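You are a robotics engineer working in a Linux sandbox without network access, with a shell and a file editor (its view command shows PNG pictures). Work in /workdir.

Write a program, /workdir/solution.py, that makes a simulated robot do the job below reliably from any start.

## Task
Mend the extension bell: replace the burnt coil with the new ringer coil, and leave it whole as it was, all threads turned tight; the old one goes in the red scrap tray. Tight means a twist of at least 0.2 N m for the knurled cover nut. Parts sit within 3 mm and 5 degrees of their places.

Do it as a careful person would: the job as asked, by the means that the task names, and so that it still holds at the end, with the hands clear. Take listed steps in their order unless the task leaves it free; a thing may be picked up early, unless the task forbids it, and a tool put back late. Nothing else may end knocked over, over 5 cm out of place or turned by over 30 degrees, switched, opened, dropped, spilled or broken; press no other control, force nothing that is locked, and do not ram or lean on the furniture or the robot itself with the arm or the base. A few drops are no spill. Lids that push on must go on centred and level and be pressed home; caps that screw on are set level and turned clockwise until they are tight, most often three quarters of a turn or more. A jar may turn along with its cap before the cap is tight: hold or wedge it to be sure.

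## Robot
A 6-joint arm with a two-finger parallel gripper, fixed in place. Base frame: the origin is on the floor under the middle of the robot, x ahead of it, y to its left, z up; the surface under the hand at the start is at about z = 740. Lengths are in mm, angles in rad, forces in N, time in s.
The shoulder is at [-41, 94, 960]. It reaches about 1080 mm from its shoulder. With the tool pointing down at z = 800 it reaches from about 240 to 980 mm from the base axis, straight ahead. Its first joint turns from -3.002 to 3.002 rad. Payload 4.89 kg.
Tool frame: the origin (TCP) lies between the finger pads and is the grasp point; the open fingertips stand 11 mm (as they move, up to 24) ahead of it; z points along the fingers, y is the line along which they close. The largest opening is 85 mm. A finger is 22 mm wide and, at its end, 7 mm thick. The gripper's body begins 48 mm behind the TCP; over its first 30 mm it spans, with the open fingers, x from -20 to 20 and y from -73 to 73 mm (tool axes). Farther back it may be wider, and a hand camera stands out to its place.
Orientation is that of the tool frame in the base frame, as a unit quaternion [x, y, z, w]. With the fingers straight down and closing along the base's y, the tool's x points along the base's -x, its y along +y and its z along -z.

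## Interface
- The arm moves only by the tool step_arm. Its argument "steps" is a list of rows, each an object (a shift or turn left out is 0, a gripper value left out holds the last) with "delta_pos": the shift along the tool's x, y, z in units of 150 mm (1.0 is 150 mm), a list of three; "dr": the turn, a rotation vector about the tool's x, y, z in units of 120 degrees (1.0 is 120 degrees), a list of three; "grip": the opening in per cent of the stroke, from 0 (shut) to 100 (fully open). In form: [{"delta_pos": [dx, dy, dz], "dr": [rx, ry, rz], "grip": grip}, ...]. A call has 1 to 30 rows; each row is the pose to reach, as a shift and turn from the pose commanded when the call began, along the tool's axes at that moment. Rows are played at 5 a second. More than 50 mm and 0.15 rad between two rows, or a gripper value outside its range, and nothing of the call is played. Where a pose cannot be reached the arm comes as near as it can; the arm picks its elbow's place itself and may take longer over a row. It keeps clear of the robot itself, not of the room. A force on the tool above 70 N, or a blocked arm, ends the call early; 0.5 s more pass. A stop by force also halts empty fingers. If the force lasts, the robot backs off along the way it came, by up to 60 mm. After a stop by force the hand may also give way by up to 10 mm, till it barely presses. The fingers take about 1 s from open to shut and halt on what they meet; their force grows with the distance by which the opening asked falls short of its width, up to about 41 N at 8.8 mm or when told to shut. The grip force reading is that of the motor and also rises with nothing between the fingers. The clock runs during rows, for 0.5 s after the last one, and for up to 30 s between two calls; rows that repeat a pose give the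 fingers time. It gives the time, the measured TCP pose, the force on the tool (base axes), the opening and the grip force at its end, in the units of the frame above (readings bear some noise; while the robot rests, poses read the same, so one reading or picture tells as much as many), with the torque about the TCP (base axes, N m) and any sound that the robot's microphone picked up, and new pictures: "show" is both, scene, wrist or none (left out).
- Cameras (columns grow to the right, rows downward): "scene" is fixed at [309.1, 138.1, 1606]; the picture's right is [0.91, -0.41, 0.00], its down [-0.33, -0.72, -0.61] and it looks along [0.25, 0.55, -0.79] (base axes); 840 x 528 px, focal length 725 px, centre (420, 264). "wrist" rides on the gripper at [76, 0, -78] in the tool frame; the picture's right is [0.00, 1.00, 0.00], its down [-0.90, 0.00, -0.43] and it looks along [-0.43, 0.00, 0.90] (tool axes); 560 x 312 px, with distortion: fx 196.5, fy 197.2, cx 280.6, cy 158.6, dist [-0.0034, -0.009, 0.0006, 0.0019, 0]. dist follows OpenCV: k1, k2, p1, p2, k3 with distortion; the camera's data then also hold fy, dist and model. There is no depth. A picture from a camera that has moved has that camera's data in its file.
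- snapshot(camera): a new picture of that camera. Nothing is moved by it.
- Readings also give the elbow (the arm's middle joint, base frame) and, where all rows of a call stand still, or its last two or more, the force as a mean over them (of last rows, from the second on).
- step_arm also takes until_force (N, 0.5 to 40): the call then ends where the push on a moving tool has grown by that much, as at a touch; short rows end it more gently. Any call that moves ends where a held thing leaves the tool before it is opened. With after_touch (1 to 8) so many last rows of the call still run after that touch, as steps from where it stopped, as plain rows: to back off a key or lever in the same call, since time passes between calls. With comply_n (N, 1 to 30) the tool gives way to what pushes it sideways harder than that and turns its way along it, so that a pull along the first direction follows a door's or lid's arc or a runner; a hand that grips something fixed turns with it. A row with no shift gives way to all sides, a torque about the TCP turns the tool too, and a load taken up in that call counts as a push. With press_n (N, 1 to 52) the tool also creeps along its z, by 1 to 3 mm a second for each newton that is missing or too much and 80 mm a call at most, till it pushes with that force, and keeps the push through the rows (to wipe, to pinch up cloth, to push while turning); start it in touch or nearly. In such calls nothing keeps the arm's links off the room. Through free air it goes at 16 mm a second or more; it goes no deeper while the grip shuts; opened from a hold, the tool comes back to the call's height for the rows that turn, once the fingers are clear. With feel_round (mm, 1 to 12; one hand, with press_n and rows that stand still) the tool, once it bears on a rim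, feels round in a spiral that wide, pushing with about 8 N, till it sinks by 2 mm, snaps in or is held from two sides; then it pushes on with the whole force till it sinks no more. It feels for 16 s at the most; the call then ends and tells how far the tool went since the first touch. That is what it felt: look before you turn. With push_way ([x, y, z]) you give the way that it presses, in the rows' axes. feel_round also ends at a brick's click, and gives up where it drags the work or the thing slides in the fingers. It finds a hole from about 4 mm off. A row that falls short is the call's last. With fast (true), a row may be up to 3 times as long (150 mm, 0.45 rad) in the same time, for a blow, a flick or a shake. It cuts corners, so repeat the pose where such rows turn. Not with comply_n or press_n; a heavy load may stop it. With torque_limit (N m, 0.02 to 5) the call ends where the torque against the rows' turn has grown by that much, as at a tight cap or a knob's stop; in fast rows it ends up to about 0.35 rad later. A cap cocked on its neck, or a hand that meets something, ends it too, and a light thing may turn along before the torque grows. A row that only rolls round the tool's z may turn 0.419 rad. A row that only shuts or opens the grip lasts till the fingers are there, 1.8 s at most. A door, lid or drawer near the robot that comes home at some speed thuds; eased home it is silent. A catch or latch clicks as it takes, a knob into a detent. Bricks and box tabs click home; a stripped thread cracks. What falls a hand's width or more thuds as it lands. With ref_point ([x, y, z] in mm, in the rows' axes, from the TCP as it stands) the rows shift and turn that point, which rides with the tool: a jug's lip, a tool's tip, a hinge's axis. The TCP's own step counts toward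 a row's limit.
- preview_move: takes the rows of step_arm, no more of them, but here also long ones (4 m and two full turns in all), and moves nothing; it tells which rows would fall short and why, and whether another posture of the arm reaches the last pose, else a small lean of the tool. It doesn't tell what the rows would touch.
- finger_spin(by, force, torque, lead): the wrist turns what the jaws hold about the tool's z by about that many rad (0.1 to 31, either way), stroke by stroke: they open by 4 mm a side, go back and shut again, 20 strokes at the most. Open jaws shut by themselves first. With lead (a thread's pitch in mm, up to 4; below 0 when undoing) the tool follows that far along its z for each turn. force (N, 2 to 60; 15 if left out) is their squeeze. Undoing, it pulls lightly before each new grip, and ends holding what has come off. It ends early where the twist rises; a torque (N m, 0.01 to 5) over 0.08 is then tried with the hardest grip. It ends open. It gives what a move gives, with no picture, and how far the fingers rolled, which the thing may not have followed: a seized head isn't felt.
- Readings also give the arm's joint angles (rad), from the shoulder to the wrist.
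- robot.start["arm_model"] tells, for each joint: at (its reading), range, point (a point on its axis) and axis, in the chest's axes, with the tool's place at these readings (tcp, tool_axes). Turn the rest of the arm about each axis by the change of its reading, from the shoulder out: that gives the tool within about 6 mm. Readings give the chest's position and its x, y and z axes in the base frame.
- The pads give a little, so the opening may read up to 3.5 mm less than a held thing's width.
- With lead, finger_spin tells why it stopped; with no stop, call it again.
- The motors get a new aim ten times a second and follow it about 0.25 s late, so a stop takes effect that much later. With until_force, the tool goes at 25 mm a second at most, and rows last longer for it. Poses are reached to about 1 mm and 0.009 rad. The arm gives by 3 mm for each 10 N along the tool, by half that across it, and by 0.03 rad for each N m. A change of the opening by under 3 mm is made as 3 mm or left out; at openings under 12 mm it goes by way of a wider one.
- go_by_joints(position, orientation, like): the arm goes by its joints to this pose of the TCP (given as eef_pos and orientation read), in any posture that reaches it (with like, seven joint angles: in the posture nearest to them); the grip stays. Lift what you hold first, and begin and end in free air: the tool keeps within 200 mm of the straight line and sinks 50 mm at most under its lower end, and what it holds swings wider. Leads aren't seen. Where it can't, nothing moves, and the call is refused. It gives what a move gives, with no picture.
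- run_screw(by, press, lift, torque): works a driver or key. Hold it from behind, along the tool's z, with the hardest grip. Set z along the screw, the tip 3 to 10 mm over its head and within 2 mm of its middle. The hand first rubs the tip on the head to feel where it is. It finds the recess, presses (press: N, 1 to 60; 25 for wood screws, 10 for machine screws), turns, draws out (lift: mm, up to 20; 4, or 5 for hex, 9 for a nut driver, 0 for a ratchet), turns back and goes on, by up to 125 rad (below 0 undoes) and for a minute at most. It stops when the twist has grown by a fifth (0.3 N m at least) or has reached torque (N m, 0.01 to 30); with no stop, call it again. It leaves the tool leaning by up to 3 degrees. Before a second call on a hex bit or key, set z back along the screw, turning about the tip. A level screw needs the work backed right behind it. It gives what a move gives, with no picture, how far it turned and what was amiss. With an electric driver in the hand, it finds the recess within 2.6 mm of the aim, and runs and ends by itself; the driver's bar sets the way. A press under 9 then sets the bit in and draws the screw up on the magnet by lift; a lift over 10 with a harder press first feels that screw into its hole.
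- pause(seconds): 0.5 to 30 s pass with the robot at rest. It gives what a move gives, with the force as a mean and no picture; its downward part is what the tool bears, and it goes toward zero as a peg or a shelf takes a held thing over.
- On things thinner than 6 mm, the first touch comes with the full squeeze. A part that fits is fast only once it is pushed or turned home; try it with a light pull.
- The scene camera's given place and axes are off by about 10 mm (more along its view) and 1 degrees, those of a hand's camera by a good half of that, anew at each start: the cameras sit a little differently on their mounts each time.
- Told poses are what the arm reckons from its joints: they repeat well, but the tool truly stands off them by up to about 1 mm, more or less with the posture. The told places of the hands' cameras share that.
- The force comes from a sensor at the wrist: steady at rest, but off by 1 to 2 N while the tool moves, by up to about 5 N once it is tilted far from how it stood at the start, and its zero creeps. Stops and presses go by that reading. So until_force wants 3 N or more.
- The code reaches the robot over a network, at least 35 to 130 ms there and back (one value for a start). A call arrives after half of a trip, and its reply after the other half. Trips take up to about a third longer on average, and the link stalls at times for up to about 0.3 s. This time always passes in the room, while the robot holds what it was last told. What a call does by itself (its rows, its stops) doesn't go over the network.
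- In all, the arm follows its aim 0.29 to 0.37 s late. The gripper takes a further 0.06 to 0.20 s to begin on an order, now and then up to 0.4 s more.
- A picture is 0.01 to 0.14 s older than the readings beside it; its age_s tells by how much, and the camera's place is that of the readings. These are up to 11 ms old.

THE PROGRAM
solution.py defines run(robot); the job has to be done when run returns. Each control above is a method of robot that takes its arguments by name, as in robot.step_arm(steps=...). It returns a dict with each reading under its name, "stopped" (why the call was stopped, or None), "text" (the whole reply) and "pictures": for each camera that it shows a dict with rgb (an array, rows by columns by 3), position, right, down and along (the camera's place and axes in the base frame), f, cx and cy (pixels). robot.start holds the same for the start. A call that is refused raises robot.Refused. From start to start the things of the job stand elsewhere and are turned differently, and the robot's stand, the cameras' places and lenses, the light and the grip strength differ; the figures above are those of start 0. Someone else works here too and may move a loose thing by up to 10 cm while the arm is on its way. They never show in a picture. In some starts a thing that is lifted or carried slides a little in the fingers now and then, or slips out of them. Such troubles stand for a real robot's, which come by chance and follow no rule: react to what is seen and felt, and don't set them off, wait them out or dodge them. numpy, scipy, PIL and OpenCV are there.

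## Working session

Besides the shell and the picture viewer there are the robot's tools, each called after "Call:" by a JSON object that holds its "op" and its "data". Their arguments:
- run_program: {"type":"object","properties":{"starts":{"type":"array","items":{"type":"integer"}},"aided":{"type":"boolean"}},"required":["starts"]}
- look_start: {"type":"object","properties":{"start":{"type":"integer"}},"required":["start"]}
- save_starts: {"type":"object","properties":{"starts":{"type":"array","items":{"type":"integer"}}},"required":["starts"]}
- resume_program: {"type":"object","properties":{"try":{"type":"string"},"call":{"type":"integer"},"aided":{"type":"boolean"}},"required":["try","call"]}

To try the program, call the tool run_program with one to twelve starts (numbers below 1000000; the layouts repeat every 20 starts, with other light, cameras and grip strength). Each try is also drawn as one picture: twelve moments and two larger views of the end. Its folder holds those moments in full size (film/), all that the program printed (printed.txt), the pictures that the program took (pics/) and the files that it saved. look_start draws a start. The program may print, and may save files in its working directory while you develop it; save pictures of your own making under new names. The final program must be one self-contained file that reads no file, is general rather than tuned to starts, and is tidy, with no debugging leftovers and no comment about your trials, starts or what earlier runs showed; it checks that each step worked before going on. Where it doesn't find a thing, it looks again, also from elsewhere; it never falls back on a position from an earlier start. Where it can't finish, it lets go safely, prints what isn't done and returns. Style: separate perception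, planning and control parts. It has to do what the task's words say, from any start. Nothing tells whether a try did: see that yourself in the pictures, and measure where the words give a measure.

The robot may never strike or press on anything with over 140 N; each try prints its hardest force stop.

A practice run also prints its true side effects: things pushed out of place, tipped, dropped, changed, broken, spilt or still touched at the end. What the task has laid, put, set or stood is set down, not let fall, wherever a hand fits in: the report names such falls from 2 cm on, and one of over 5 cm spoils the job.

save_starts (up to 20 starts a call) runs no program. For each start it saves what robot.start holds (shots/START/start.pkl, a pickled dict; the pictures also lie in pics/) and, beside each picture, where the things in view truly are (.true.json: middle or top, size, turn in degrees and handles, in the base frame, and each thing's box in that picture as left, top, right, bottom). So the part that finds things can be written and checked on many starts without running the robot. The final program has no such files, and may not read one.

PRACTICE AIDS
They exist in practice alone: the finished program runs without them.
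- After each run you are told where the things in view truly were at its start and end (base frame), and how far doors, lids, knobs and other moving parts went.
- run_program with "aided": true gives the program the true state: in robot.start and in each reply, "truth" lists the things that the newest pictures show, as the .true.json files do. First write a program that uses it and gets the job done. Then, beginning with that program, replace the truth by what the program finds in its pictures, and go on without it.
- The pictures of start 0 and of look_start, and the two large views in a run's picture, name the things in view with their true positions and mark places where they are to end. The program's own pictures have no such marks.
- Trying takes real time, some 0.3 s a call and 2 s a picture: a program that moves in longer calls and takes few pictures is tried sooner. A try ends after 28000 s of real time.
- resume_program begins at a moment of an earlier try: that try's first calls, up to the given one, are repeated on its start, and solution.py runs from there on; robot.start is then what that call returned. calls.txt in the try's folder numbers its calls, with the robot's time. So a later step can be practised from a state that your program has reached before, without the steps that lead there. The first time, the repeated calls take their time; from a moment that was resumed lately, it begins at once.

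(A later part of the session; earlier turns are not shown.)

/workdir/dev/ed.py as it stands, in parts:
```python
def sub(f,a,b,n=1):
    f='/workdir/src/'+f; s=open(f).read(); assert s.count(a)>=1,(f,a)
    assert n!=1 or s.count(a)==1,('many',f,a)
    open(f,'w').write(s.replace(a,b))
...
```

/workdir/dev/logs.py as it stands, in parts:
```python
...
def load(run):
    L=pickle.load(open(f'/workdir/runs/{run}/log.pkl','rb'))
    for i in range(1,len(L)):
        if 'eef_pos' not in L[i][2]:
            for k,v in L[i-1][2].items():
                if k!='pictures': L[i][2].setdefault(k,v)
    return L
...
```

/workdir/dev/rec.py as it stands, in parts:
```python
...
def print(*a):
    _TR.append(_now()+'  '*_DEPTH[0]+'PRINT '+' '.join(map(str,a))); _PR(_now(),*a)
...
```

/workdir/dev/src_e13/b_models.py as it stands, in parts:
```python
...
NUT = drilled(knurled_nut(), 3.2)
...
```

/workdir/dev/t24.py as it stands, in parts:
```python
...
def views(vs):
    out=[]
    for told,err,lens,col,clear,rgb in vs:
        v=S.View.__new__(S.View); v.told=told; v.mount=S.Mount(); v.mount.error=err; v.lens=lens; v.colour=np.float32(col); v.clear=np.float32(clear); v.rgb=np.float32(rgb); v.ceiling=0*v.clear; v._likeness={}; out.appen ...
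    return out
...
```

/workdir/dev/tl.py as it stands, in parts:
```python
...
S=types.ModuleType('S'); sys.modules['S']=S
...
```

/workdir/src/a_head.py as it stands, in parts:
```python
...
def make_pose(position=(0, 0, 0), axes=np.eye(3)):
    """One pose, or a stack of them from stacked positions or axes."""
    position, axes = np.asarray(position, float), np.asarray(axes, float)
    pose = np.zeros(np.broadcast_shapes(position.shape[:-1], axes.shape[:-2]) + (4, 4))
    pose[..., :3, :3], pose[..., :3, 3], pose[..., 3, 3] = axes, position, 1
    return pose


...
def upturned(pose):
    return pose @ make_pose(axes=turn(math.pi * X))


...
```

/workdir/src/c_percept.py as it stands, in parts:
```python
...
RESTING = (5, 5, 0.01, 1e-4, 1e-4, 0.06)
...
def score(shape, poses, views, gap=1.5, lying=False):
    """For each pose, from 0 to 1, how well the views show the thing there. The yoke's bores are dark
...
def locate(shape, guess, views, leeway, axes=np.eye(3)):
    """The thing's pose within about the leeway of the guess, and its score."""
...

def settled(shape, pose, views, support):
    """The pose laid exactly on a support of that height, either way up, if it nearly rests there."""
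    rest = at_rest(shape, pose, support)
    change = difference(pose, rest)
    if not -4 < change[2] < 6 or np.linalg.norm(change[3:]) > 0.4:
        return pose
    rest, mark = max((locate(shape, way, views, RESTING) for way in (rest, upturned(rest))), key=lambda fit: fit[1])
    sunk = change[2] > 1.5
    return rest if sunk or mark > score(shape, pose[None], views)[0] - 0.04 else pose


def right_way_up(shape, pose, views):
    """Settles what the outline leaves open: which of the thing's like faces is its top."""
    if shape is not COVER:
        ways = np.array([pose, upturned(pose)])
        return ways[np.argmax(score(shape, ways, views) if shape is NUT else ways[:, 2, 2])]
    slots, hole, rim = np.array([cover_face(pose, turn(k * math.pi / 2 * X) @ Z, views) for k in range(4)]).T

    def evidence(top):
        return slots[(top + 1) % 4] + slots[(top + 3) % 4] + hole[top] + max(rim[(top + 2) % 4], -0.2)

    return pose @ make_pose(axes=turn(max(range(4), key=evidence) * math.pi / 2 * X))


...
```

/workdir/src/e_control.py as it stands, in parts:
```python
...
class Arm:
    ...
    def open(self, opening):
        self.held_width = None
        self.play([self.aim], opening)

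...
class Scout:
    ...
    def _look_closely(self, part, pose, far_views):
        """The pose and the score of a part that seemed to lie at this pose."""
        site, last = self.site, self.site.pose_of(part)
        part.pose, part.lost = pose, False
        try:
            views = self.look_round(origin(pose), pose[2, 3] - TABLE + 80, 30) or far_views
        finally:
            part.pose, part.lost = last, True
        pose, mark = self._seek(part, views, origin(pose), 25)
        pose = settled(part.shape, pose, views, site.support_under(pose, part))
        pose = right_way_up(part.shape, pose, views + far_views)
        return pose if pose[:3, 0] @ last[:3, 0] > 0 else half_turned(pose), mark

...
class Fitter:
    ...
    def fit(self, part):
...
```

```bash
cd /workdir; sed -n 370,732p src/e_control.py; cat dev/t31.py
```

```text
        self.arm, self.site, self.planner = hand.arm, hand.site, hand.planner

    def take(self, part, upright=True):
        """Gets the part into the fingers from straight above, moving or righting it first if need be."""
        for _ in range(6):
            if part.lost:
                self.scout.hunt(part)
            try:
                if self._take_or_improve(part, upright):
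                    return
            except Slipped:
                raise
            except Trouble:
                if not self.hand.part:
                    part.lost = True
                    part.doubted += (origin(self.site.pose_of(part)),)
                raise
        raise Trouble(f"the {part.name} could not be righted")

    def _take_or_improve(self, part, upright):
        """Takes the part and returns True, or else leaves it lying better than before."""
        rise = self.site.rise_of(part)
        stubborn = rise is None and len(part.failed) > 1
        grasp = None if stubborn else self.planner.square_grasp(part, upright=upright)
        if grasp is not None:
            self._grasp(part, grasp)
            if part is self.site.nut and rise is not None:
                self._unscrew(rise)
            self._lift()
            return True
        plan = None if stubborn else self.planner.regrasp(part)
        if plan is None:
            self._drag(part)
        else:
            grasp, goal, up = plan
            self._grasp(part, grasp)
            self._lift()
            self.hand.up = up
            self._set_down(goal)
            # It may have rolled or toppled since.
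            part.lost = abs(part.pose[2, 2]) < 0.7 or up @ grasp.up < 0.99
        return False

    def _drag(self, part):
        """Draws a part that cannot be taken into the open, under the shut fingertips."""
        arm = self.arm
        part.failed = ()
        tool, shift = self.planner.dragging(part)
        self.hand.travel(backed(tool, 15), 0)
        part.lost = True
        touched = arm.feel(shifted(tool, -extent(part.shape, part.pose, Z) * Z))
        if touched:
            arm.move(shifted(arm.aim, -1.2 * Z))
            arm.feel(shifted(arm.aim, shift), 8)
        arm.move(backed(arm.aim, 40))
        if not touched:
            raise Trouble(f"the {part.name} is not where it was")

    def _grasp(self, part, grasp):
        arm, hand = self.arm, self.hand
        hand.travel(backed(self.site.pose_of(part) @ inverse(grasp.in_hand), 45), grasp.opening)
        pose = self.scout.confirm(part)
        tool = pose @ inverse(grasp.in_hand)
        arm.move(backed(tool, 34))
        try:
            if arm.feel(tool, 5):
                if distance(arm.pose, tool) > 2.5:
                    raise Trouble(f"the fingers met something on their way to the {part.name}")
                arm.move(backed(arm.pose, 1.5))
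            if not self.scout.between_fingers(part, pose):
                raise Trouble(f"the {part.name} has been moved")
            if not arm.grip(grasp.width):
                raise Trouble(f"the fingers missed the {part.name}")
        except Trouble:
            part.failed += (tool,)
            arm.open(grasp.opening)
            arm.move(backed(arm.aim, 45))
            raise
        hand.hold(part, pose, grasp)

    def _lift(self):
        start = self.arm.aim
        if self.arm.feel(self.hand.above(shifted(start, 6 * Z)), 12):
            self.arm.feel(start)
            self._release().lost = True
            raise Trouble("the part is caught")

    def _release(self):
        part = self.hand.let_go()
        self.arm.open(self.hand.release_opening)
        self.arm.move(backed(self.arm.aim, 45))
        return part

    def _set_down(self, goal, support=0.0):
        """Lowers the held part until it bears, or as far as the fingers allow, and lets go of it."""
        arm, hand = self.arm, self.hand
        hovers = lowest(hand.part.shape, goal @ hand.in_hand) > TABLE + support + 1.5
        hand.travel(hand.above(shifted(goal, 14 * Z)))
        bears = arm.feel(goal if hovers else shifted(goal, -8 * Z))
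        if not (bears or hovers) or arm.pose[2, 3] > goal[2, 3] + 18:
            arm.move(hand.above(shifted(arm.aim, 15 * Z)))
            raise Trouble(f"the {hand.part.name} does not bear where it should")
        part = self._release()
        part.pose = at_rest(part.shape, part.pose, TABLE + support)

    def _set_down_on(self, points, support=0.0):
        hand = self.hand
        goal = next(self.planner.set_downs(hand.part, hand.in_hand, hand.up, hand.release_opening,
                                           [point + support * Z for point in points], heading_of(self.arm.aim)), None)
        if goal is None:
            raise Trouble(f"there is no place for the {hand.part.name}")
        self._set_down(goal, support)

    def park(self):
        """Sets what is held on the bare table close by."""
        part = self.hand.part
        self._set_down_on(self.planner.free_spots(part, origin(self.arm.pose), max(part.shape.size) / 2 + 32))

    def take_off(self, part):
        self.take(part)
        self.park()

    def in_tray(self, part):
        middle = place(inverse(self.site.tray), [origin(self.site.pose_of(part))])[0]
        return bool(np.all(np.abs(middle) < (48, 38, 24)))

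    def scrap(self, part):
        site, hand = self.site, self.hand
        if part.lost:
            self.scout.hunt(part)
            if self.in_tray(part) and self.planner.square_grasp(part, upright=False) is None:
                return
        self.take(part, upright=False)
        for _ in range(3):
            middle = origin(site.tray)
            hand.travel(hand.above(set_down_pose(part.shape, hand.in_hand, hand.up, self._easy_heading(middle), middle)))
            if self.scout.sight_tray([self.scout.check_load()], middle, 30):
                break
            self.scout.find_tray()
        self._set_down_on([origin(site.tray)], TRAY_FLOOR)
        part.lost = True
        self.scout.confirm(part)
        part.lost = False
        if not self.in_tray(part):
            raise Trouble(f"the {part.name} is not in the tray")

    def _easy_heading(self, point):
        """The tool's heading, or the nearest one that leaves the last joint well within its range."""
        middle = self.planner.kinematics.bearing(point) + math.pi
        return middle + np.clip(wrapped(heading_of(self.arm.aim) - middle), -1.5, 1.5)

    def _lower_onto_pins(self, seated, rise):
        """Lowers the held part until it stands that far above its seat. Returns whether it got there."""
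        arm, site = self.arm, self.site

        def offset():
            return origin(arm.pose @ self.hand.in_hand) - origin(site.seat_of(self.hand.part))

        goal, slack = shifted(seated, (rise - 5) * Z), 3 if rise else 4.5
        arm.move(self.hand.above(seated, 5))
        arm.feel(goal)
        for _ in range(2):
            if offset()[2] < rise + slack:
                break
            arm.feel_for_hole()
            arm.feel(shifted(arm.aim, (goal[2, 3] - arm.aim[2, 3]) * Z))
            if offset()[2] < rise + slack:
                site.bell = shifted(site.bell, offset() * (1, 1, 0))  # feeling round may drag the bell
        return offset()[2] < rise + slack

    def _insert(self, part, rise=0.0):
        """Takes the held part over its pins, lines it up by sight and lowers it onto them."""
        hand = self.hand
        half_turn = self.planner.fitting_turn(part, hand.in_hand)

        def seated():
            return self.planner.fitting_pose(part, hand.in_hand, heading_of(self.site.bell) + half_turn)

        for _ in range(3):
            hand.travel(hand.above(seated()))
            if not self.scout.track_bell([self.scout.check_load()]):
                self.scout.find_bell_again()
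                hand.travel(hand.above(seated()))
            if abs(hand.in_hand[0, 3]) > 10 or abs(hand.in_hand[2, 2]) < math.cos(0.25):
                raise Trouble(f"the {part.name} sits badly in the fingers")
            if self._lower_onto_pins(seated(), rise):
                return
            self._lift()
        raise Trouble(f"the {part.name} does not go on")

    def _check_seated(self, part, views):
        """The part counts as fitted if the views show it on its seat, and else as lost."""
        self.scout.track_bell(views)
        seat = self.site.seat_of(part)
        pose, mark = locate(part.shape, seat, views, SEATED if len(views) < 2 else (2, 2, 2, *SEATED[3:]))
        change = difference(seat, pose)
        part.pose = None
        if mark < RECOGNISED or np.linalg.norm(change[:3]) > 2.5 or abs(change[5]) > math.radians(4):
            part.lost = True
            raise Trouble(f"the {part.name} does not sit right")

    def fit(self, part):
        if part.lost:
            self.scout.hunt(part)
        if part.pose is not None:
            self.take(part)
            self._insert(part)
            self._release()
            self._check_seated(part, [self.scout.look()])

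    def _regrip(self, roll, rise):
        """Lets go of the nut, rolls the hand to an angle of its last joint and takes hold again,
        for a nut that stands that far above its seat. Returns the twist that the free hand reads."""
        arm, nut = self.arm, self.site.nut
        height = rise + NUT.size[2] / 2 - nut.bite + fingertip(NUT.size[0])
        arm.open(self.hand.release_opening)
        arm.move(make_pose(origin(self.site.seat_of(nut)) + height * Z, swing(arm.aim[:3, 2], -Z) @ arm.aim[:3, :3]))
        arm.spin(roll)
        idle = arm.torque[2]
        if not arm.grip(NUT.size[0]):
            raise Slipped("the fingers missed the nut")
        return idle

    def _comes_up(self):
        """Whether what is held follows a light pull."""
        start, height = self.arm.aim, self.arm.pose[2, 3]
        self.arm.move(shifted(start, 3 * Z))
        if self.arm.pose[2, 3] > height + 1.5:
            return True
        self.arm.move(start)
        return False

    def _unscrew(self, rise):
        """Turns the held nut, which stands that far above its seat, until it is free of the thread."""
        for _ in range(16):
            turns = (self.arm.roll + self.ROLL_LIMIT) / (2 * math.pi)
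            lead = np.clip(self.FREE_RISE + 0.7 - rise, 0, turns * self.PITCH)
            self.arm.spin(-self.ROLL_LIMIT, -lead)
            rise += lead
            if rise > self.FREE_RISE - 0.5 and self._comes_up():
                return
            self._regrip(self.ROLL_LIMIT, rise)
        self._release().lost = True
        raise Trouble("the nut does not come off")

    def _tighten(self):
        """Turns the nut on in small steps. Returns the greatest twist that it bore."""
        idle, twist = self._regrip(min(self.arm.roll, 1.5), 0.0), 0.0
        for _ in range(9):
            self.arm.spin(self.arm.roll + 0.1, step=0.05)
            twist = max(twist, self.arm.torque[2] - idle)
            if twist > self.WELL_TIGHT:
                break
        return twist

    def screw_on(self, nut):
        arm = self.arm
        self.take(nut)
        self._insert(nut, self.FREE_RISE)
        lead = self.ROLL_LIMIT / math.pi * self.PITCH
        twist = 0.0
        for stroke in range(14):
            self._regrip(-self.ROLL_LIMIT, max(self.FREE_RISE - stroke * lead, lead))
            arm.move(shifted(arm.aim, -1.0 * Z))
            if arm.spin(self.ROLL_LIMIT, lead, step=0.2, torque_limit=0.12):
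                twist = self._tighten()
                if twist > self.TIGHT:
                    break
        self._release()
        self._check_seated(nut, self.scout.look_round(origin(self.site.seat_of(nut)), 135))
        if twist <= self.TIGHT:
            nut.lost = True
            raise Trouble("the nut does not get tight")
        print(f"The nut is tight at {twist:.2f} N m.")

    def recover(self):
        """After a trouble: the hand is empty and clear of the things, and what it held is looked at afresh."""
        part = self.hand.part
        if part and self.arm.held_width is None:
            self.hand.let_go()
        elif part:
            self.park()
        if part:
            part.lost = True
        if distance(self.hand.above(self.arm.aim), self.arm.aim) > 1:
            self.arm.move(backed(self.arm.aim, 30))

    def withdraw(self):
        """Leaves the hand empty, high above the table."""
        for _ in range(3):
            try:
                if self.hand.part:
                    self.recover()
                break
            except Trouble as trouble:
                print(f"Setting down: {trouble}.")
        if self.hand.part:
            self.arm.feel(shifted(self.arm.aim, (TABLE - self.arm.aim[2, 3]) * Z))
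            self._release()
        viewpoint = self.planner.viewpoint(origin(self.arm.aim), 0.0, 230)
        if viewpoint is not None:
            self.hand.travel(viewpoint, 85)


# ----------------------------------------------------------------------------------------------
# The job
# ----------------------------------------------------------------------------------------------

def persevere(fitter, step, *arguments):
    """Carries out a step, with a fresh start after each trouble."""
    for attempt in range(12):
        try:
            if attempt:
                fitter.recover()
            return step(*arguments)
        except Trouble as trouble:
            print(f"Trouble: {trouble}.")
    raise GiveUp("a step failed time after time")


def mend(site, scout, fitter):
    """Does the job, and yields after each of STAGES."""
    views = persevere(fitter, scout.survey)
    persevere(fitter, scout.find_tray, views)
    new_coil = scout.find_new_coil(views)
    if new_coil.lost:
        persevere(fitter, scout.hunt, new_coil)
    site.survey(views)
    yield
    for part in (site.nut, site.cover, site.yoke):
        persevere(fitter, fitter.take_off, part)
        yield
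    burnt_coil = persevere(fitter, scout.tell_coils_apart)
    persevere(fitter, fitter.scrap, burnt_coil)
    yield
    new_coil.seat = burnt_coil.seat
    for part in (new_coil, site.yoke, site.cover):
        persevere(fitter, fitter.fit, part)
        yield
    persevere(fitter, fitter.screw_on, site.nut)
    yield


STAGES = ("find the things", "take off the nut", "take off the cover", "take off the yoke", "scrap the burnt coil",
          "fit the new coil", "fit the yoke", "fit the cover", "screw the nut tight")


def run(robot):
    site, kinematics = Site(), Kinematics(robot.start)
    hand = Hand(Arm(robot, kinematics), site, Planner(site, kinematics))
    scout = Scout(hand)
    fitter = Fitter(hand, scout)
    done = 0
    try:
        for _ in mend(site, scout, fitter):
            done += 1
        print("The bell is mended.")
    except (GiveUp, robot.Refused) as reason:
        print(f"Stopped: {reason}. Not done: {', '.join(STAGES[done:])}.")
    try:
        fitter.withdraw()
    except (Trouble, robot.Refused) as trouble:
        print(f"The hand could not be withdrawn: {trouble}.")
from t24 import *
ims=[];lab=[]
for r,c,t,p,vs in pickle.load(open('cache/nuts.pkl','rb')):
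    vs=views(vs); z=round(p[2]-748); P=S.make_pose([p[0],p[1],748+(13 if z in(12,13,14) else 0 if z<2 else z)])
    F=[S.locate(S.NUT,q,vs[:3],S.RESTING) for q in (P,S.upturned(P))]; G=[S.score(S.NUT,f[0][None],vs[3:])[0] for f in F]
    print(f"{r[1:3]}_{r[9:]}:t{t},z{z} {F[0][1]:.2f}/{F[1][1]:.2f} ({G[0]-G[1]:+.2f})",end='; ')
    if z>5 or len(ims)<6:
        for v in vs[:3]:
            q=v.project(p[None])[0]; ims.append(cv2.resize(cv2.getRectSubPix(v.rgb.astype(np.uint8),(56,56),(float(q[0]),float(q[1]))),(168,168),interpolation=cv2.INTER_CUBIC)); lab.append(f'{r[9:]} t{t}')
sheet(ims[:36],'/workdir/pics/v.png',9,lab)
```

```bash
cd /workdir/dev; cp -r ../src src_e18; cat > e19.py <<'EOF'
from ed import *
P='/workdir/src/c_percept.py'; E='/workdir/src/e_control.py'
sub(P,'''def settled(shape, pose, views, support):''','''def handicap(shape, poses):
    """An upturned nut's boss is faint, so the nut counts as upright only by a clear margin."""
    return 0.06 * (shape is NUT) * (poses[..., 2, 2] > 0.7)


def settled(shape, pose, views, support):''')
sub(P,'''    rest, mark = max((locate(shape, way, views, RESTING) for way in (rest, upturned(rest))), key=lambda fit: fit[1])
''','''    fits = [locate(shape, way, views, RESTING) for way in (rest, upturned(rest))]
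    rest, mark = max(fits, key=lambda fit: fit[1] - handicap(shape, fit[0]))
''')
sub(P,'''        return ways[np.argmax(score(shape, ways, views) if shape is NUT else ways[:, 2, 2])]''',
'''        return ways[np.argmax(score(shape, ways, views) - handicap(shape, ways) if shape is NUT else ways[:, 2, 2])]''')
sub(E,'''        pose = right_way_up(part.shape, pose, views + far_views)''','''        pose = right_way_up(part.shape, pose, views + far_views * (part is site.cover))''')
EOF
python e19.py; cat t24.py; cat meddle.py; cat build.sh; cat rs.sh; cat resume.py | head -60
```

```text
from tl import *
X,Y,Z=np.eye(3)
def views(vs):
    out=[]
    for told,err,lens,col,clear,rgb in vs:
        v=S.View.__new__(S.View); v.told=told; v.mount=S.Mount(); v.mount.error=err; v.lens=lens; v.colour=np.float32(col); v.clear=np.float32(clear); v.rgb=np.float32(rgb); v.ceiling=0*v.clear; v._likeness={}; out.append(v)
    return out
def feat(pose,normal,vs):
    across=np.cross(normal,X); out=[]
    for v in vs:
        w=S.unit(S.origin(v.pose)-S.place(pose,[24.5*normal])[0])@pose[:3,:3]@normal
        g=S.grid(S.spread(88,2),S.spread(36,4)); P=24.5*normal+g[:,:1]*X+g[:,1:]*across
        px=v.project(P,pose).reshape(44,9,2)
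        if w<0.2 or S.sample(v.clear,px).mean()<0.95: continue
        light=S.sample(v.colour,px)[...,2]
        mid=light[8:36,2:7]; ripple=np.abs(mid-S.ndimage.uniform_filter1d(mid,4,axis=0)).mean()
        # rim
        g=S.grid(S.spread(80,8),(-1,1),np.arange(17,25.1,1)); P=24.5*normal+g[:,:1]*X+(g[:,1]*g[:,2])[:,None]*across
        l=S.sample(v.colour,v.project(P,pose).reshape(20,9,2))[...,2].reshape(10,2,9)
        rim=np.median(l[...,5:].max(-1)-l[...,:3].mean(-1),axis=0).min()
        out.append((w,ripple,rim,np.median(light)))
    return np.array(out)
if __name__=='__main__':
  for r,c,p,vs,t in pickle.load(open('cache/covers.pkl','rb')):
    vs=views(vs); s=f'{r[1:3]}_{r[9:]} c{c} t{t} '
    for k in range(4):
        n=S.turn(k*math.pi/2*X)@Z; f=feat(p,n,vs); up=(p[:3,:3]@n)[2]
        s+=f'|{up:+.0f} '+(' '.join(f'{x:.2f}' for x in np.average(f[:,1:],0,f[:,0]-0.15)) if len(f) else '-')
    print(s)

# ---- practice only: lets carried parts go at random, to exercise the recovery ----
import random as _random
_RND=None; _CHANCE={'cover nut':0.6,'coil cover':0.5,'yoke bar':0.5,'burnt coil':0.5,'new coil':0.5}; _MOST=2; _DONE={}
def _meddle(robot,name,kw):
    global _RND
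    _RND=_RND or _random.Random(str(robot.start['pictures']['wrist']['rgb'][100,:9].tolist()))
    hand=_OBJ['scout'].hand; part=hand.part
    if name=='step_arm' and part and hand.arm.held_width and len(kw)==1 and len(kw['steps'])>=5 and np.linalg.norm(kw['steps'][-1]['delta_pos'][:2])>0.4 \
            and _DONE.get(part.name,0)<_MOST and _RND.random()<_CHANCE.get(part.name,0):
        _DONE[part.name]=_DONE.get(part.name,0)+1
        rows=kw['steps']; d=[150*np.linalg.norm(r['delta_pos'][:2]) for r in rows]
        near=[i for i,x in enumerate(d) if x<120 or x>d[-1]-100]; k=_RND.choice(near)
        rows=[dict(r,grip=min(100,(hand.arm.held_width+12)/0.85)) if i>=k else r for i,r in enumerate(rows[:k+3])]
        rep=robot.step_arm(steps=rows); _LOG.append((name,dict(steps=rows),rep))
        rep=dict(robot.pause(seconds=1)); _LOG.append(('pause',{},rep))
        rep['stopped']='the held thing left the tool'; _OBJ.setdefault('drops',[]).append((part.name,len(_LOG)-1))
        return rep
    rep=getattr(robot,name)(**kw); _LOG.append((name,kw,rep)); return rep
def print(*a):
    _TR.append(_now()+'  '*_DEPTH[0]+'PRINT '+' '.join(map(str,a)))
    if not str(a[0]).startswith(('Trouble','The nut')): _PR(_now(),*a)
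#!/bin/bash
# build.sh [extra files...]: concatenates the sources (and practice-only extras) into solution.py
cd /workdir; cat src/[a-z]_*.py "$@" > solution.py; python3 -m py_compile solution.py && wc -l solution.py
#!/bin/bash
# rs.sh RUN:CALL ... : prepares solution.py for resume_program at these moments
cd /workdir/dev; python3 - "$@" <<'P'
import sys,json
from logs import *
J=[]
for a in sys.argv[1:]:
    r,c=a.split(':'); J.append((r,int(c),list(map(float,load(r)[int(c)][2]['eef_pos']))))
json.dump(J,open('cache/resume.json','w'))
P
cd /workdir; dev/build.sh dev/rec.py dev/resume.py

# ---- practice only: rebuilds the state of an earlier try at a search, then takes that part and parks it ----
def _resumed(robot):
    import json
    r,c,_=min(json.load(open('/workdir/dev/cache/resume.json')),key=lambda j:np.linalg.norm(np.array(j[2])-robot.start['eef_pos']))
    st=_pk.load(open(f'/workdir/runs/{r}/state.pkl','rb')); s=next(s for s in st['seeks'] if s['views'][0]>c)
    start=dict(robot.start); start.update({k:v for k,v in _pk.load(open(f'/workdir/runs/{r}/log.pkl','rb'))[0][2].items() if k in('arm_model','chest position','chest axes')})
    site,kin=Site(),Kinematics(start); hand=Hand(Arm(robot,kin),site,Planner(site,kin)); scout=Scout(hand); fitter=Fitter(hand,scout)
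    site.bell,site.tray,site.foreign,site.bare,site.corner=s['bell'],s['tray'],st['foreign'].astype(np.float32),st['bare'],st['corner']; scout.mount.error=st['mount']
    for n,seat,pose,lost,_ in s['parts']:
        p=next((p for p in site.parts if p.name==n),None)
        if p is None: p=Part(n,BURNT_COIL if n=='burnt coil' else COIL,seat,20); site.parts.append(p)
        p.pose,p.lost=pose,lost
    part=next(p for p in site.parts if p.name==s['name'])
    try: persevere(fitter,fitter.take_off,part); print('Parked.'); scout.look()
    except GiveUp as e: print('Gave up',e)
_run=_resumedTraceback (most recent call last):
  File "/workdir/dev/e19.py", line 3, in <module>
    sub(P,'''def settled(shape, pose, views, support):''','''def handicap(shape, poses):
    ~~~^^^^^^^^^^^^^^^^^^^^^^^^^^^^^^^^^^^^^^^^^^^^^^^^^^^^^^^^^^^^^^^^^^^^^^^^^^^^^^^^^
        """An upturned nut's boss is faint, so the nut counts as upright only by a clear margin."""
        ^^^^^^^^^^^^^^^^^^^^^^^^^^^^^^^^^^^^^^^^^^^^^^^^^^^^^^^^^^^^^^^^^^^^^^^^^^^^^^^^^^^^^^^^^^^
    ...<2 lines>...
    
    
    def settled(shape, pose, views, support):''')
    ^^^^^^^^^^^^^^^^^^^^^^^^^^^^^^^^^^^^^^^^^^^^^
  File "/workdir/dev/ed.py", line 2, in sub
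    f='/workdir/src/'+f; s=open(f).read(); assert s.count(a)>=1,(f,a)
                           ~~~~^^^
FileNotFoundError: [Errno 2] No such file or directory: '/workdir/src//workdir/src/c_percept.py'
```

```bash
cd /workdir/dev; sed -i "s#^P=.*#P='c_percept.py'; E='e_control.py'#" e19.py; python e19.py; export OMP_NUM_THREADS=1 OPENBLAS_NUM_THREADS=1; cat > t32.py <<'EOF'
from t24 import *
for r,c,t,p,vs in pickle.load(open('cache/nuts.pkl','rb')):
    vs=views(vs)[:3]; z=round(p[2]-748)
    if z>20: continue
    sup=740+(13 if z in(12,13,14) else 0 if z<2 else z); o=[]
    for P in (S.make_pose(p),S.upturned(S.make_pose(p))):
        q=S.right_way_up(S.NUT,S.settled(S.NUT,P,vs,sup),vs); o.append(round(q[2,2]))
    print(f"{r[1:3]}_{r[9:]}:t{t},z{z} {o}",end='; ')
EOF
cd /workdir; dev/build.sh dev/rec.py; cd dev; python t32.py
```

```text
2139 solution.py
15_1:t0,z0 [1, 1]; 15_2:t0,z0 [1, 1]; 15_3:t0,z0 [1, 1]; 15_3:t180,z0 [-1, -1]; 15_5:t180,z0 [-1, -1]; 15_7:t0,z0 [1, 1]; 16_2:t0,z0 [1, 1]; 16_3:t0,z0 [1, 1]; 16_5:t180,z0 [-1, -1]; 16_6:t0,z0 [1, 1]; 16_6:t180,z0 [-1, -1]; 16_6:t0,z0 [1, 1]; 16_7:t0,z0 [1, 1]; 16_8:t0,z0 [1, 1]; 17_2:t0,z0 [1, 1]; 17_2:t0,z0 [1, 1]; 17_3:t0,z0 [1, 1]; 17_3:t180,z0 [-1, -1]; 17_5:t180,z0 [-1, -1]; 17_7:t0,z0 [1, 1]; 18_10:t0,z0 [1, 1]; 18_11:t0,z0 [1, 1]; 18_11:t0,z0 [1, 1]; 18_12:t180,z0 [-1, -1]; 18_12:t180,z0 [-1, -1]; 18_12:t0,z0 [1, 1]; 18_13:t0,z0 [1, 1]; 18_13:t0,z0 [1, 1]; 19_15:t180,z0 [-1, -1]; 19_18:t0,z0 [1, 1]; 19_19:t0,z0 [1, 1]; 19_4:t0,z0 [1, 1]; 19_4:t180,z0 [-1, -1]; 21_4:t180,z13 [-1, -1]; 21_4:t180,z13 [-1, -1]; 21_4:t180,z13 [-1, -1]; 23_15:t180,z0 [-1, -1]; 23_15:t0,z0 [1, 1]; 
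```

Call:
{"op": "run_program", "data": {"starts": [100,101,102,103,104,105,106,107,108,109], "aided": false}}

```text
start 100: the program ran to its end; ended at 498 s after 274 calls; force stops 0; side effects: none; picture: runs/025_start100/film.png
truly, at the start (base frame, mm): bell base middle [584.0, 681.0, 777.0], turned -130.0 degrees; ringer coil middle [405.0, 729.0, 756.0], turned 148.0 degrees; coil cover middle [552.0, 707.0, 777.0], turned -130.0 degrees; knurled cover nut middle [552.0, 707.0, 810.0], turned -130.0 degrees; red scrap tray top [635.0, 435.0, 744.0], turned -93.0 degrees
truly, at the end (base frame, mm): bell base middle [584.0, 681.0, 777.0], turned -130.0 degrees; coil cover middle [552.0, 708.0, 777.0], turned -130.0 degrees; knurled cover nut middle [552.0, 707.0, 810.0], turned 146.0 degrees; burnt coil middle [634.0, 433.0, 760.0], turned -129.0 degrees; red scrap tray top [635.0, 435.0, 744.0], turned -93.0 degrees; bell leaflet middle [863.0, 638.0, 873.0], turned -91.0 degrees; scrap tray middle [635.0, 435.0, 752.0], turned -93.0 degrees
c 273 t 492.7  The nut is tight at 0.37 N m.
c 273 t 492.7  The bell is mended.

start 101: the program ran to its end; ended at 508 s after 276 calls; force stops 0; side effects: none; picture: runs/025_start101/film.png
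truly, at the start (base frame, mm): bell base middle [467.0, 508.0, 777.0], turned -125.0 degrees; ringer coil middle [727.0, 459.0, 756.0], turned 26.0 degrees; coil cover middle [434.0, 532.0, 777.0], turned -125.0 degrees; knurled cover nut middle [434.0, 532.0, 810.0], turned -125.0 degrees; red scrap tray top [685.0, 335.0, 744.0], turned -93.0 degrees; case cover middle [635.0, 70.0, 778.0], turned -88.0 degrees; scrap tray middle [685.0, 335.0, 752.0], turned -93.0 degrees; distribution case middle [630.0, -185.0, 789.0], turned -90.0 degrees
truly, at the end (base frame, mm): bell base middle [467.0, 508.0, 777.0], turned -125.0 degrees; coil cover middle [434.0, 532.0, 777.0], turned -125.0 degrees; knurled cover nut middle [434.0, 532.0, 810.0], turned -155.0 degrees; burnt coil middle [685.0, 334.0, 760.0], turned -125.0 degrees; red scrap tray top [685.0, 335.0, 744.0], turned -93.0 degrees; scrap tray middle [685.0, 335.0, 752.0], turned -93.0 degrees
c 275 t 503.1  The nut is tight at 0.45 N m.
c 275 t 503.1  The bell is mended.

start 102: the program ran to its end; ended at 636 s after 331 calls; force stops 0; side effects: none; picture: runs/025_start102/film.png
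truly, at the start (base frame, mm): bell base middle [488.0, 512.0, 777.0], turned -89.0 degrees; ringer coil middle [504.0, 668.0, 756.0], turned 22.0 degrees; coil cover middle [447.0, 512.0, 777.0], turned -89.0 degrees; knurled cover nut middle [447.0, 512.0, 810.0], turned -89.0 degrees; red scrap tray top [635.0, 335.0, 744.0], turned -93.0 degrees
truly, at the end (base frame, mm): bell base middle [488.0, 512.0, 777.0], turned -89.0 degrees; coil cover middle [447.0, 512.0, 777.0], turned -89.0 degrees; knurled cover nut middle [447.0, 512.0, 810.0], turned -100.0 degrees; burnt coil middle [634.0, 334.0, 760.0], turned -90.0 degrees; red scrap tray top [635.0, 335.0, 744.0], turned -93.0 degrees; scrap tray middle [635.0, 335.0, 752.0], turned -93.0 degrees; bell leaflet middle [830.0, 669.0, 873.0], turned -75.0 degrees
c 120 t 206.1  Trouble: it slipped out of the fingers.
c 330 t 631.1  The nut is tight at 0.41 N m.
c 330 t 631.1  The bell is mended.

start 103: the program ran to its end; ended at 605 s after 317 calls; force stops 0; side effects: none; picture: runs/025_start103/film.png
truly, at the start (base frame, mm): bell base middle [730.0, 572.0, 777.0], turned -78.0 degrees; ringer coil middle [673.0, 712.0, 756.0], turned 126.0 degrees; coil cover middle [690.0, 564.0, 777.0], turned -78.0 degrees; knurled cover nut middle [690.0, 564.0, 810.0], turned -78.0 degrees; red scrap tray top [735.0, 285.0, 744.0], turned -93.0 degrees
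truly, at the end (base frame, mm): bell base middle [730.0, 572.0, 777.0], turned -78.0 degrees; coil cover middle [690.0, 563.0, 777.0], turned -78.0 degrees; knurled cover nut middle [690.0, 563.0, 810.0], turned -106.0 degrees; burnt coil middle [735.0, 285.0, 760.0], turned -78.0 degrees; red scrap tray top [735.0, 285.0, 744.0], turned -93.0 degrees; bell leaflet middle [965.0, 572.0, 873.0], turned -95.0 degrees; scrap tray middle [735.0, 285.0, 752.0], turned -93.0 degrees
c 163 t 295.6  Trouble: it slipped out of the fingers.
c 316 t 599.9  The nut is tight at 0.41 N m.
c 316 t 599.9  The bell is mended.

start 104: the program ran to its end; ended at 534 s after 300 calls; force stops 0; side effects: none; picture: runs/025_start104/film.png
truly, at the start (base frame, mm): bell base middle [714.0, 485.0, 777.0], turned -75.0 degrees; ringer coil middle [653.0, 706.0, 756.0], turned 83.0 degrees; coil cover middle [675.0, 474.0, 777.0], turned -75.0 degrees; knurled cover nut middle [675.0, 474.0, 810.0], turned -75.0 degrees; red scrap tray top [735.0, 285.0, 744.0], turned -93.0 degrees; scrap tray middle [735.0, 285.0, 752.0], turned -93.0 degrees; case cover middle [685.0, 20.0, 778.0], turned -88.0 degrees
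truly, at the end (base frame, mm): bell base middle [714.0, 485.0, 777.0], turned -75.0 degrees; coil cover middle [675.0, 474.0, 777.0], turned -75.0 degrees; knurled cover nut middle [675.0, 474.0, 810.0], turned -84.0 degrees; burnt coil middle [734.0, 282.0, 760.0], turned -75.0 degrees; red scrap tray top [735.0, 285.0, 744.0], turned -93.0 degrees; scrap tray middle [735.0, 285.0, 752.0], turned -93.0 degrees; bell leaflet middle [947.0, 486.0, 873.0], turned -91.0 degrees
c 185 t 314.3  Trouble: the coil cover is not where it was.
c 299 t 529.2  The nut is tight at 0.39 N m.
c 299 t 529.2  The bell is mended.

start 105: the program ran to its end; ended at 505 s after 279 calls; force stops 0; side effects: none; picture: runs/025_start105/film.png
truly, at the start (base frame, mm): bell base middle [657.0, 481.0, 777.0], turned -122.0 degrees; ringer coil middle [656.0, 662.0, 756.0], turned 29.0 degrees; coil cover middle [623.0, 503.0, 777.0], turned -122.0 degrees; knurled cover nut middle [623.0, 503.0, 810.0], turned -122.0 degrees; red scrap tray top [685.0, 235.0, 744.0], turned -93.0 degrees
truly, at the end (base frame, mm): bell base middle [657.0, 481.0, 777.0], turned -122.0 degrees; coil cover middle [622.0, 503.0, 777.0], turned -122.0 degrees; knurled cover nut middle [622.0, 503.0, 810.0], turned -146.0 degrees; burnt coil middle [684.0, 234.0, 760.0], turned -123.0 degrees; red scrap tray top [685.0, 235.0, 744.0], turned -93.0 degrees; bell leaflet middle [905.0, 507.0, 873.0], turned -88.0 degrees; scrap tray middle [685.0, 235.0, 752.0], turned -93.0 degrees
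c 278 t 500.0  The nut is tight at 0.36 N m.
c 278 t 500.0  The bell is mended.

start 106: the program ran to its end; ended at 581 s after 322 calls; force stops 0; side effects: none; picture: runs/025_start106/film.png
truly, at the start (base frame, mm): bell base middle [513.0, 484.0, 777.0], turned -133.0 degrees; ringer coil middle [412.0, 658.0, 756.0], turned 83.0 degrees; coil cover middle [483.0, 512.0, 777.0], turned -133.0 degrees; knurled cover nut middle [483.0, 512.0, 810.0], turned -133.0 degrees; red scrap tray top [635.0, 285.0, 744.0], turned -93.0 degrees
truly, at the end (base frame, mm): bell base middle [513.0, 484.0, 777.0], turned -133.0 degrees; coil cover middle [483.0, 512.0, 777.0], turned -133.0 degrees; knurled cover nut middle [483.0, 512.0, 810.0], turned 126.0 degrees; burnt coil middle [635.0, 284.0, 760.0], turned -133.0 degrees; red scrap tray top [635.0, 285.0, 744.0], turned -93.0 degrees; scrap tray middle [635.0, 285.0, 752.0], turned -93.0 degrees; bell leaflet middle [847.0, 452.0, 873.0], turned -92.0 degrees
c  96 t 156.9  Trouble: it slipped out of the fingers.
c 321 t 576.4  The nut is tight at 0.40 N m.
c 321 t 576.4  The bell is mended.

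start 107: the program ran to its end; ended at 507 s after 288 calls; force stops 0; side effects: none; picture: runs/025_start107/film.png
truly, at the start (base frame, mm): bell base middle [456.0, 727.0, 777.0], turned -86.0 degrees; ringer coil middle [575.0, 641.0, 756.0], turned -93.0 degrees; coil cover middle [415.0, 724.0, 777.0], turned -86.0 degrees; knurled cover nut middle [415.0, 724.0, 810.0], turned -86.0 degrees; red scrap tray top [635.0, 435.0, 744.0], turned -93.0 degrees; case cover middle [585.0, 170.0, 778.0], turned -88.0 degrees; scrap tray middle [635.0, 435.0, 752.0], turned -93.0 degrees
truly, at the end (base frame, mm): bell base middle [456.0, 727.0, 777.0], turned -86.0 degrees; coil cover middle [415.0, 725.0, 777.0], turned -86.0 degrees; knurled cover nut middle [415.0, 724.0, 810.0], turned -114.0 degrees; burnt coil middle [636.0, 433.0, 760.0], turned -87.0 degrees; red scrap tray top [635.0, 435.0, 744.0], turned -93.0 degrees; bell leaflet middle [767.0, 745.0, 873.0], turned -80.0 degrees; scrap tray middle [635.0, 435.0, 752.0], turned -93.0 degrees
c 287 t 501.9  The nut is tight at 0.37 N m.
c 287 t 501.9  The bell is mended.

start 108: the program ran to its end; ended at 583 s after 313 calls; force stops 0; side effects: none; picture: runs/025_start108/film.png
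truly, at the start (base frame, mm): bell base middle [423.0, -702.0, 777.0], turned -178.0 degrees; ringer coil middle [248.0, -598.0, 756.0], turned -92.0 degrees; coil cover middle [422.0, -661.0, 777.0], turned -178.0 degrees; knurled cover nut middle [422.0, -661.0, 810.0], turned -178.0 degrees; red scrap tray top [185.0, -685.0, 744.0], turned 177.0 degrees
truly, at the end (base frame, mm): bell base middle [423.0, -702.0, 777.0], turned -178.0 degrees; coil cover middle [422.0, -661.0, 777.0], turned -178.0 degrees; knurled cover nut middle [422.0, -661.0, 810.0], turned 159.0 degrees; burnt coil middle [183.0, -685.0, 760.0], turned 172.0 degrees; red scrap tray top [185.0, -685.0, 744.0], turned 177.0 degrees; bell leaflet middle [377.0, -908.0, 873.0], turned 177.0 degrees; scrap tray middle [185.0, -685.0, 752.0], turned 177.0 degrees
c 136 t 241.7  Trouble: it slipped out of the fingers.
c 171 t 309.2  Trouble: it slipped out of the fingers.
c 312 t 578.0  The nut is tight at 0.40 N m.
c 312 t 578.0  The bell is mended.

start 109: the program ran to its end; ended at 513 s after 291 calls; force stops 0; side effects: none; picture: runs/025_start109/film.png
truly, at the start (base frame, mm): bell base middle [586.0, 609.0, 777.0], turned -113.0 degrees; ringer coil middle [572.0, 460.0, 756.0], turned -11.0 degrees; coil cover middle [548.0, 625.0, 777.0], turned -113.0 degrees; knurled cover nut middle [548.0, 625.0, 810.0], turned -113.0 degrees; red scrap tray top [635.0, 335.0, 744.0], turned -93.0 degrees; scrap tray middle [635.0, 335.0, 752.0], turned -93.0 degrees
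truly, at the end (base frame, mm): bell base middle [586.0, 609.0, 777.0], turned -113.0 degrees; coil cover middle [547.0, 625.0, 777.0], turned -112.0 degrees; knurled cover nut middle [548.0, 625.0, 810.0], turned -137.0 degrees; burnt coil middle [633.0, 334.0, 760.0], turned -113.0 degrees; bell leaflet middle [865.0, 545.0, 873.0], turned -96.0 degrees; scrap tray middle [635.0, 335.0, 752.0], turned -93.0 degrees
c 160 t 269.2  Trouble: the yoke bar is not where it was.
c 290 t 508.6  The nut is tight at 0.38 N m.
c 290 t 508.6  The bell is mended.
```

View /workdir/runs/025_start108/film.png

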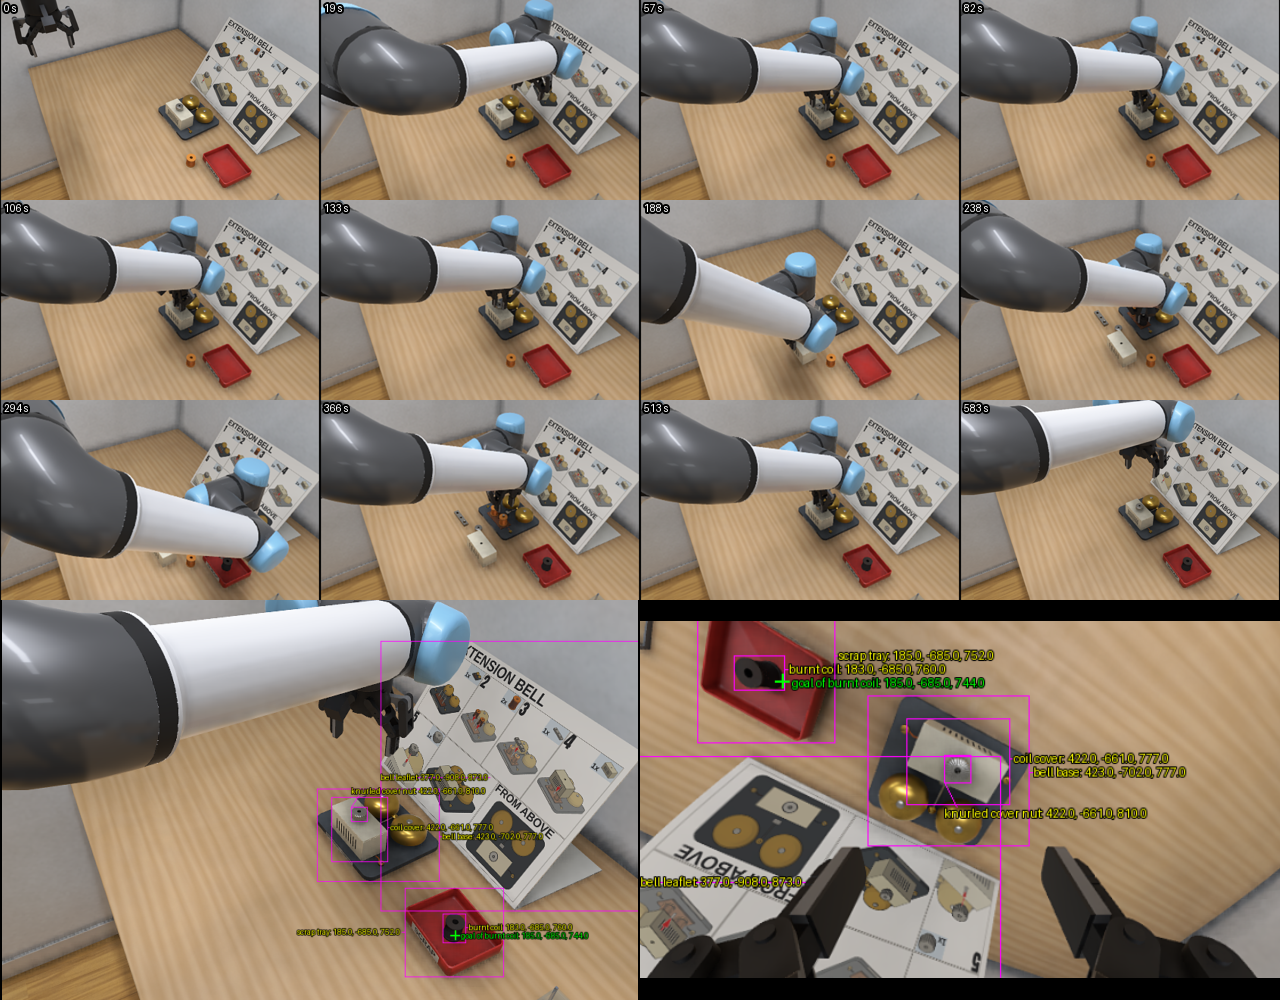

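```bash
cd /workdir; ls runs/025_start108 runs/025_start108/film | head -40; ls pics | head -50; awk 'length>120{print FILENAME": "FNR": "length}' src/*.py; python -m pyflakes --version 2>&1 | head -1; ls dev
```

```text
runs/025_start108:
calls.txt
film
film.png
log.pkl
pics
printed.txt
solution.py
state.pkl
trace.txt

runs/025_start108/film:
00_0s.png
01_19s.png
02_57s.png
03_82s.png
04_106s.png
05_133s.png
06_188s.png
07_238s.png
08_294s.png
09_366s.png
10_513s.png
11_583s.png
v.png
v_a.png
w.png
src/c_percept.py: 428: 121
src/e_control.py: 505: 121
python3.13: No module named pyflakes
bench.py
build.sh
cache
calls.py
crops.py
drop.py
e1.py
e10.py
e11.py
e12.py
e13.py
e14.py
e15.py
e16.py
e17.py
e18.py
e19.py
e2.py
e3.py
e4.py
e5.py
e6.py
e7.py
e8.py
e9.py
ed.py
events.py
force_drag.py
logs.py
meddle.py
mkcache.py
mont.py
moves.py
q1.py
q2.py
q3.py
q4.py
q5.py
rec.py
res.py
resume.py
rs.sh
show.py
src_before_e7
src_e13
src_e18
st.py
story.py
t1.py
t10.py
t11.py
t12.py
t13.py
t14.py
t15.py
t16.py
t17.py
t18.py
t19.py
t2.py
t20.py
t21.py
t22.py
t23.py
t24.py
t25.py
t26.py
t27.py
t28.py
t29.py
t3.py
t30.py
t31.py
t32.py
t4.py
t5.py
t6.py
t7.py
t8.py
t9.py
tl.py
tr.sh
v1.py
v2.py
v3.py
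x_lib.py
```

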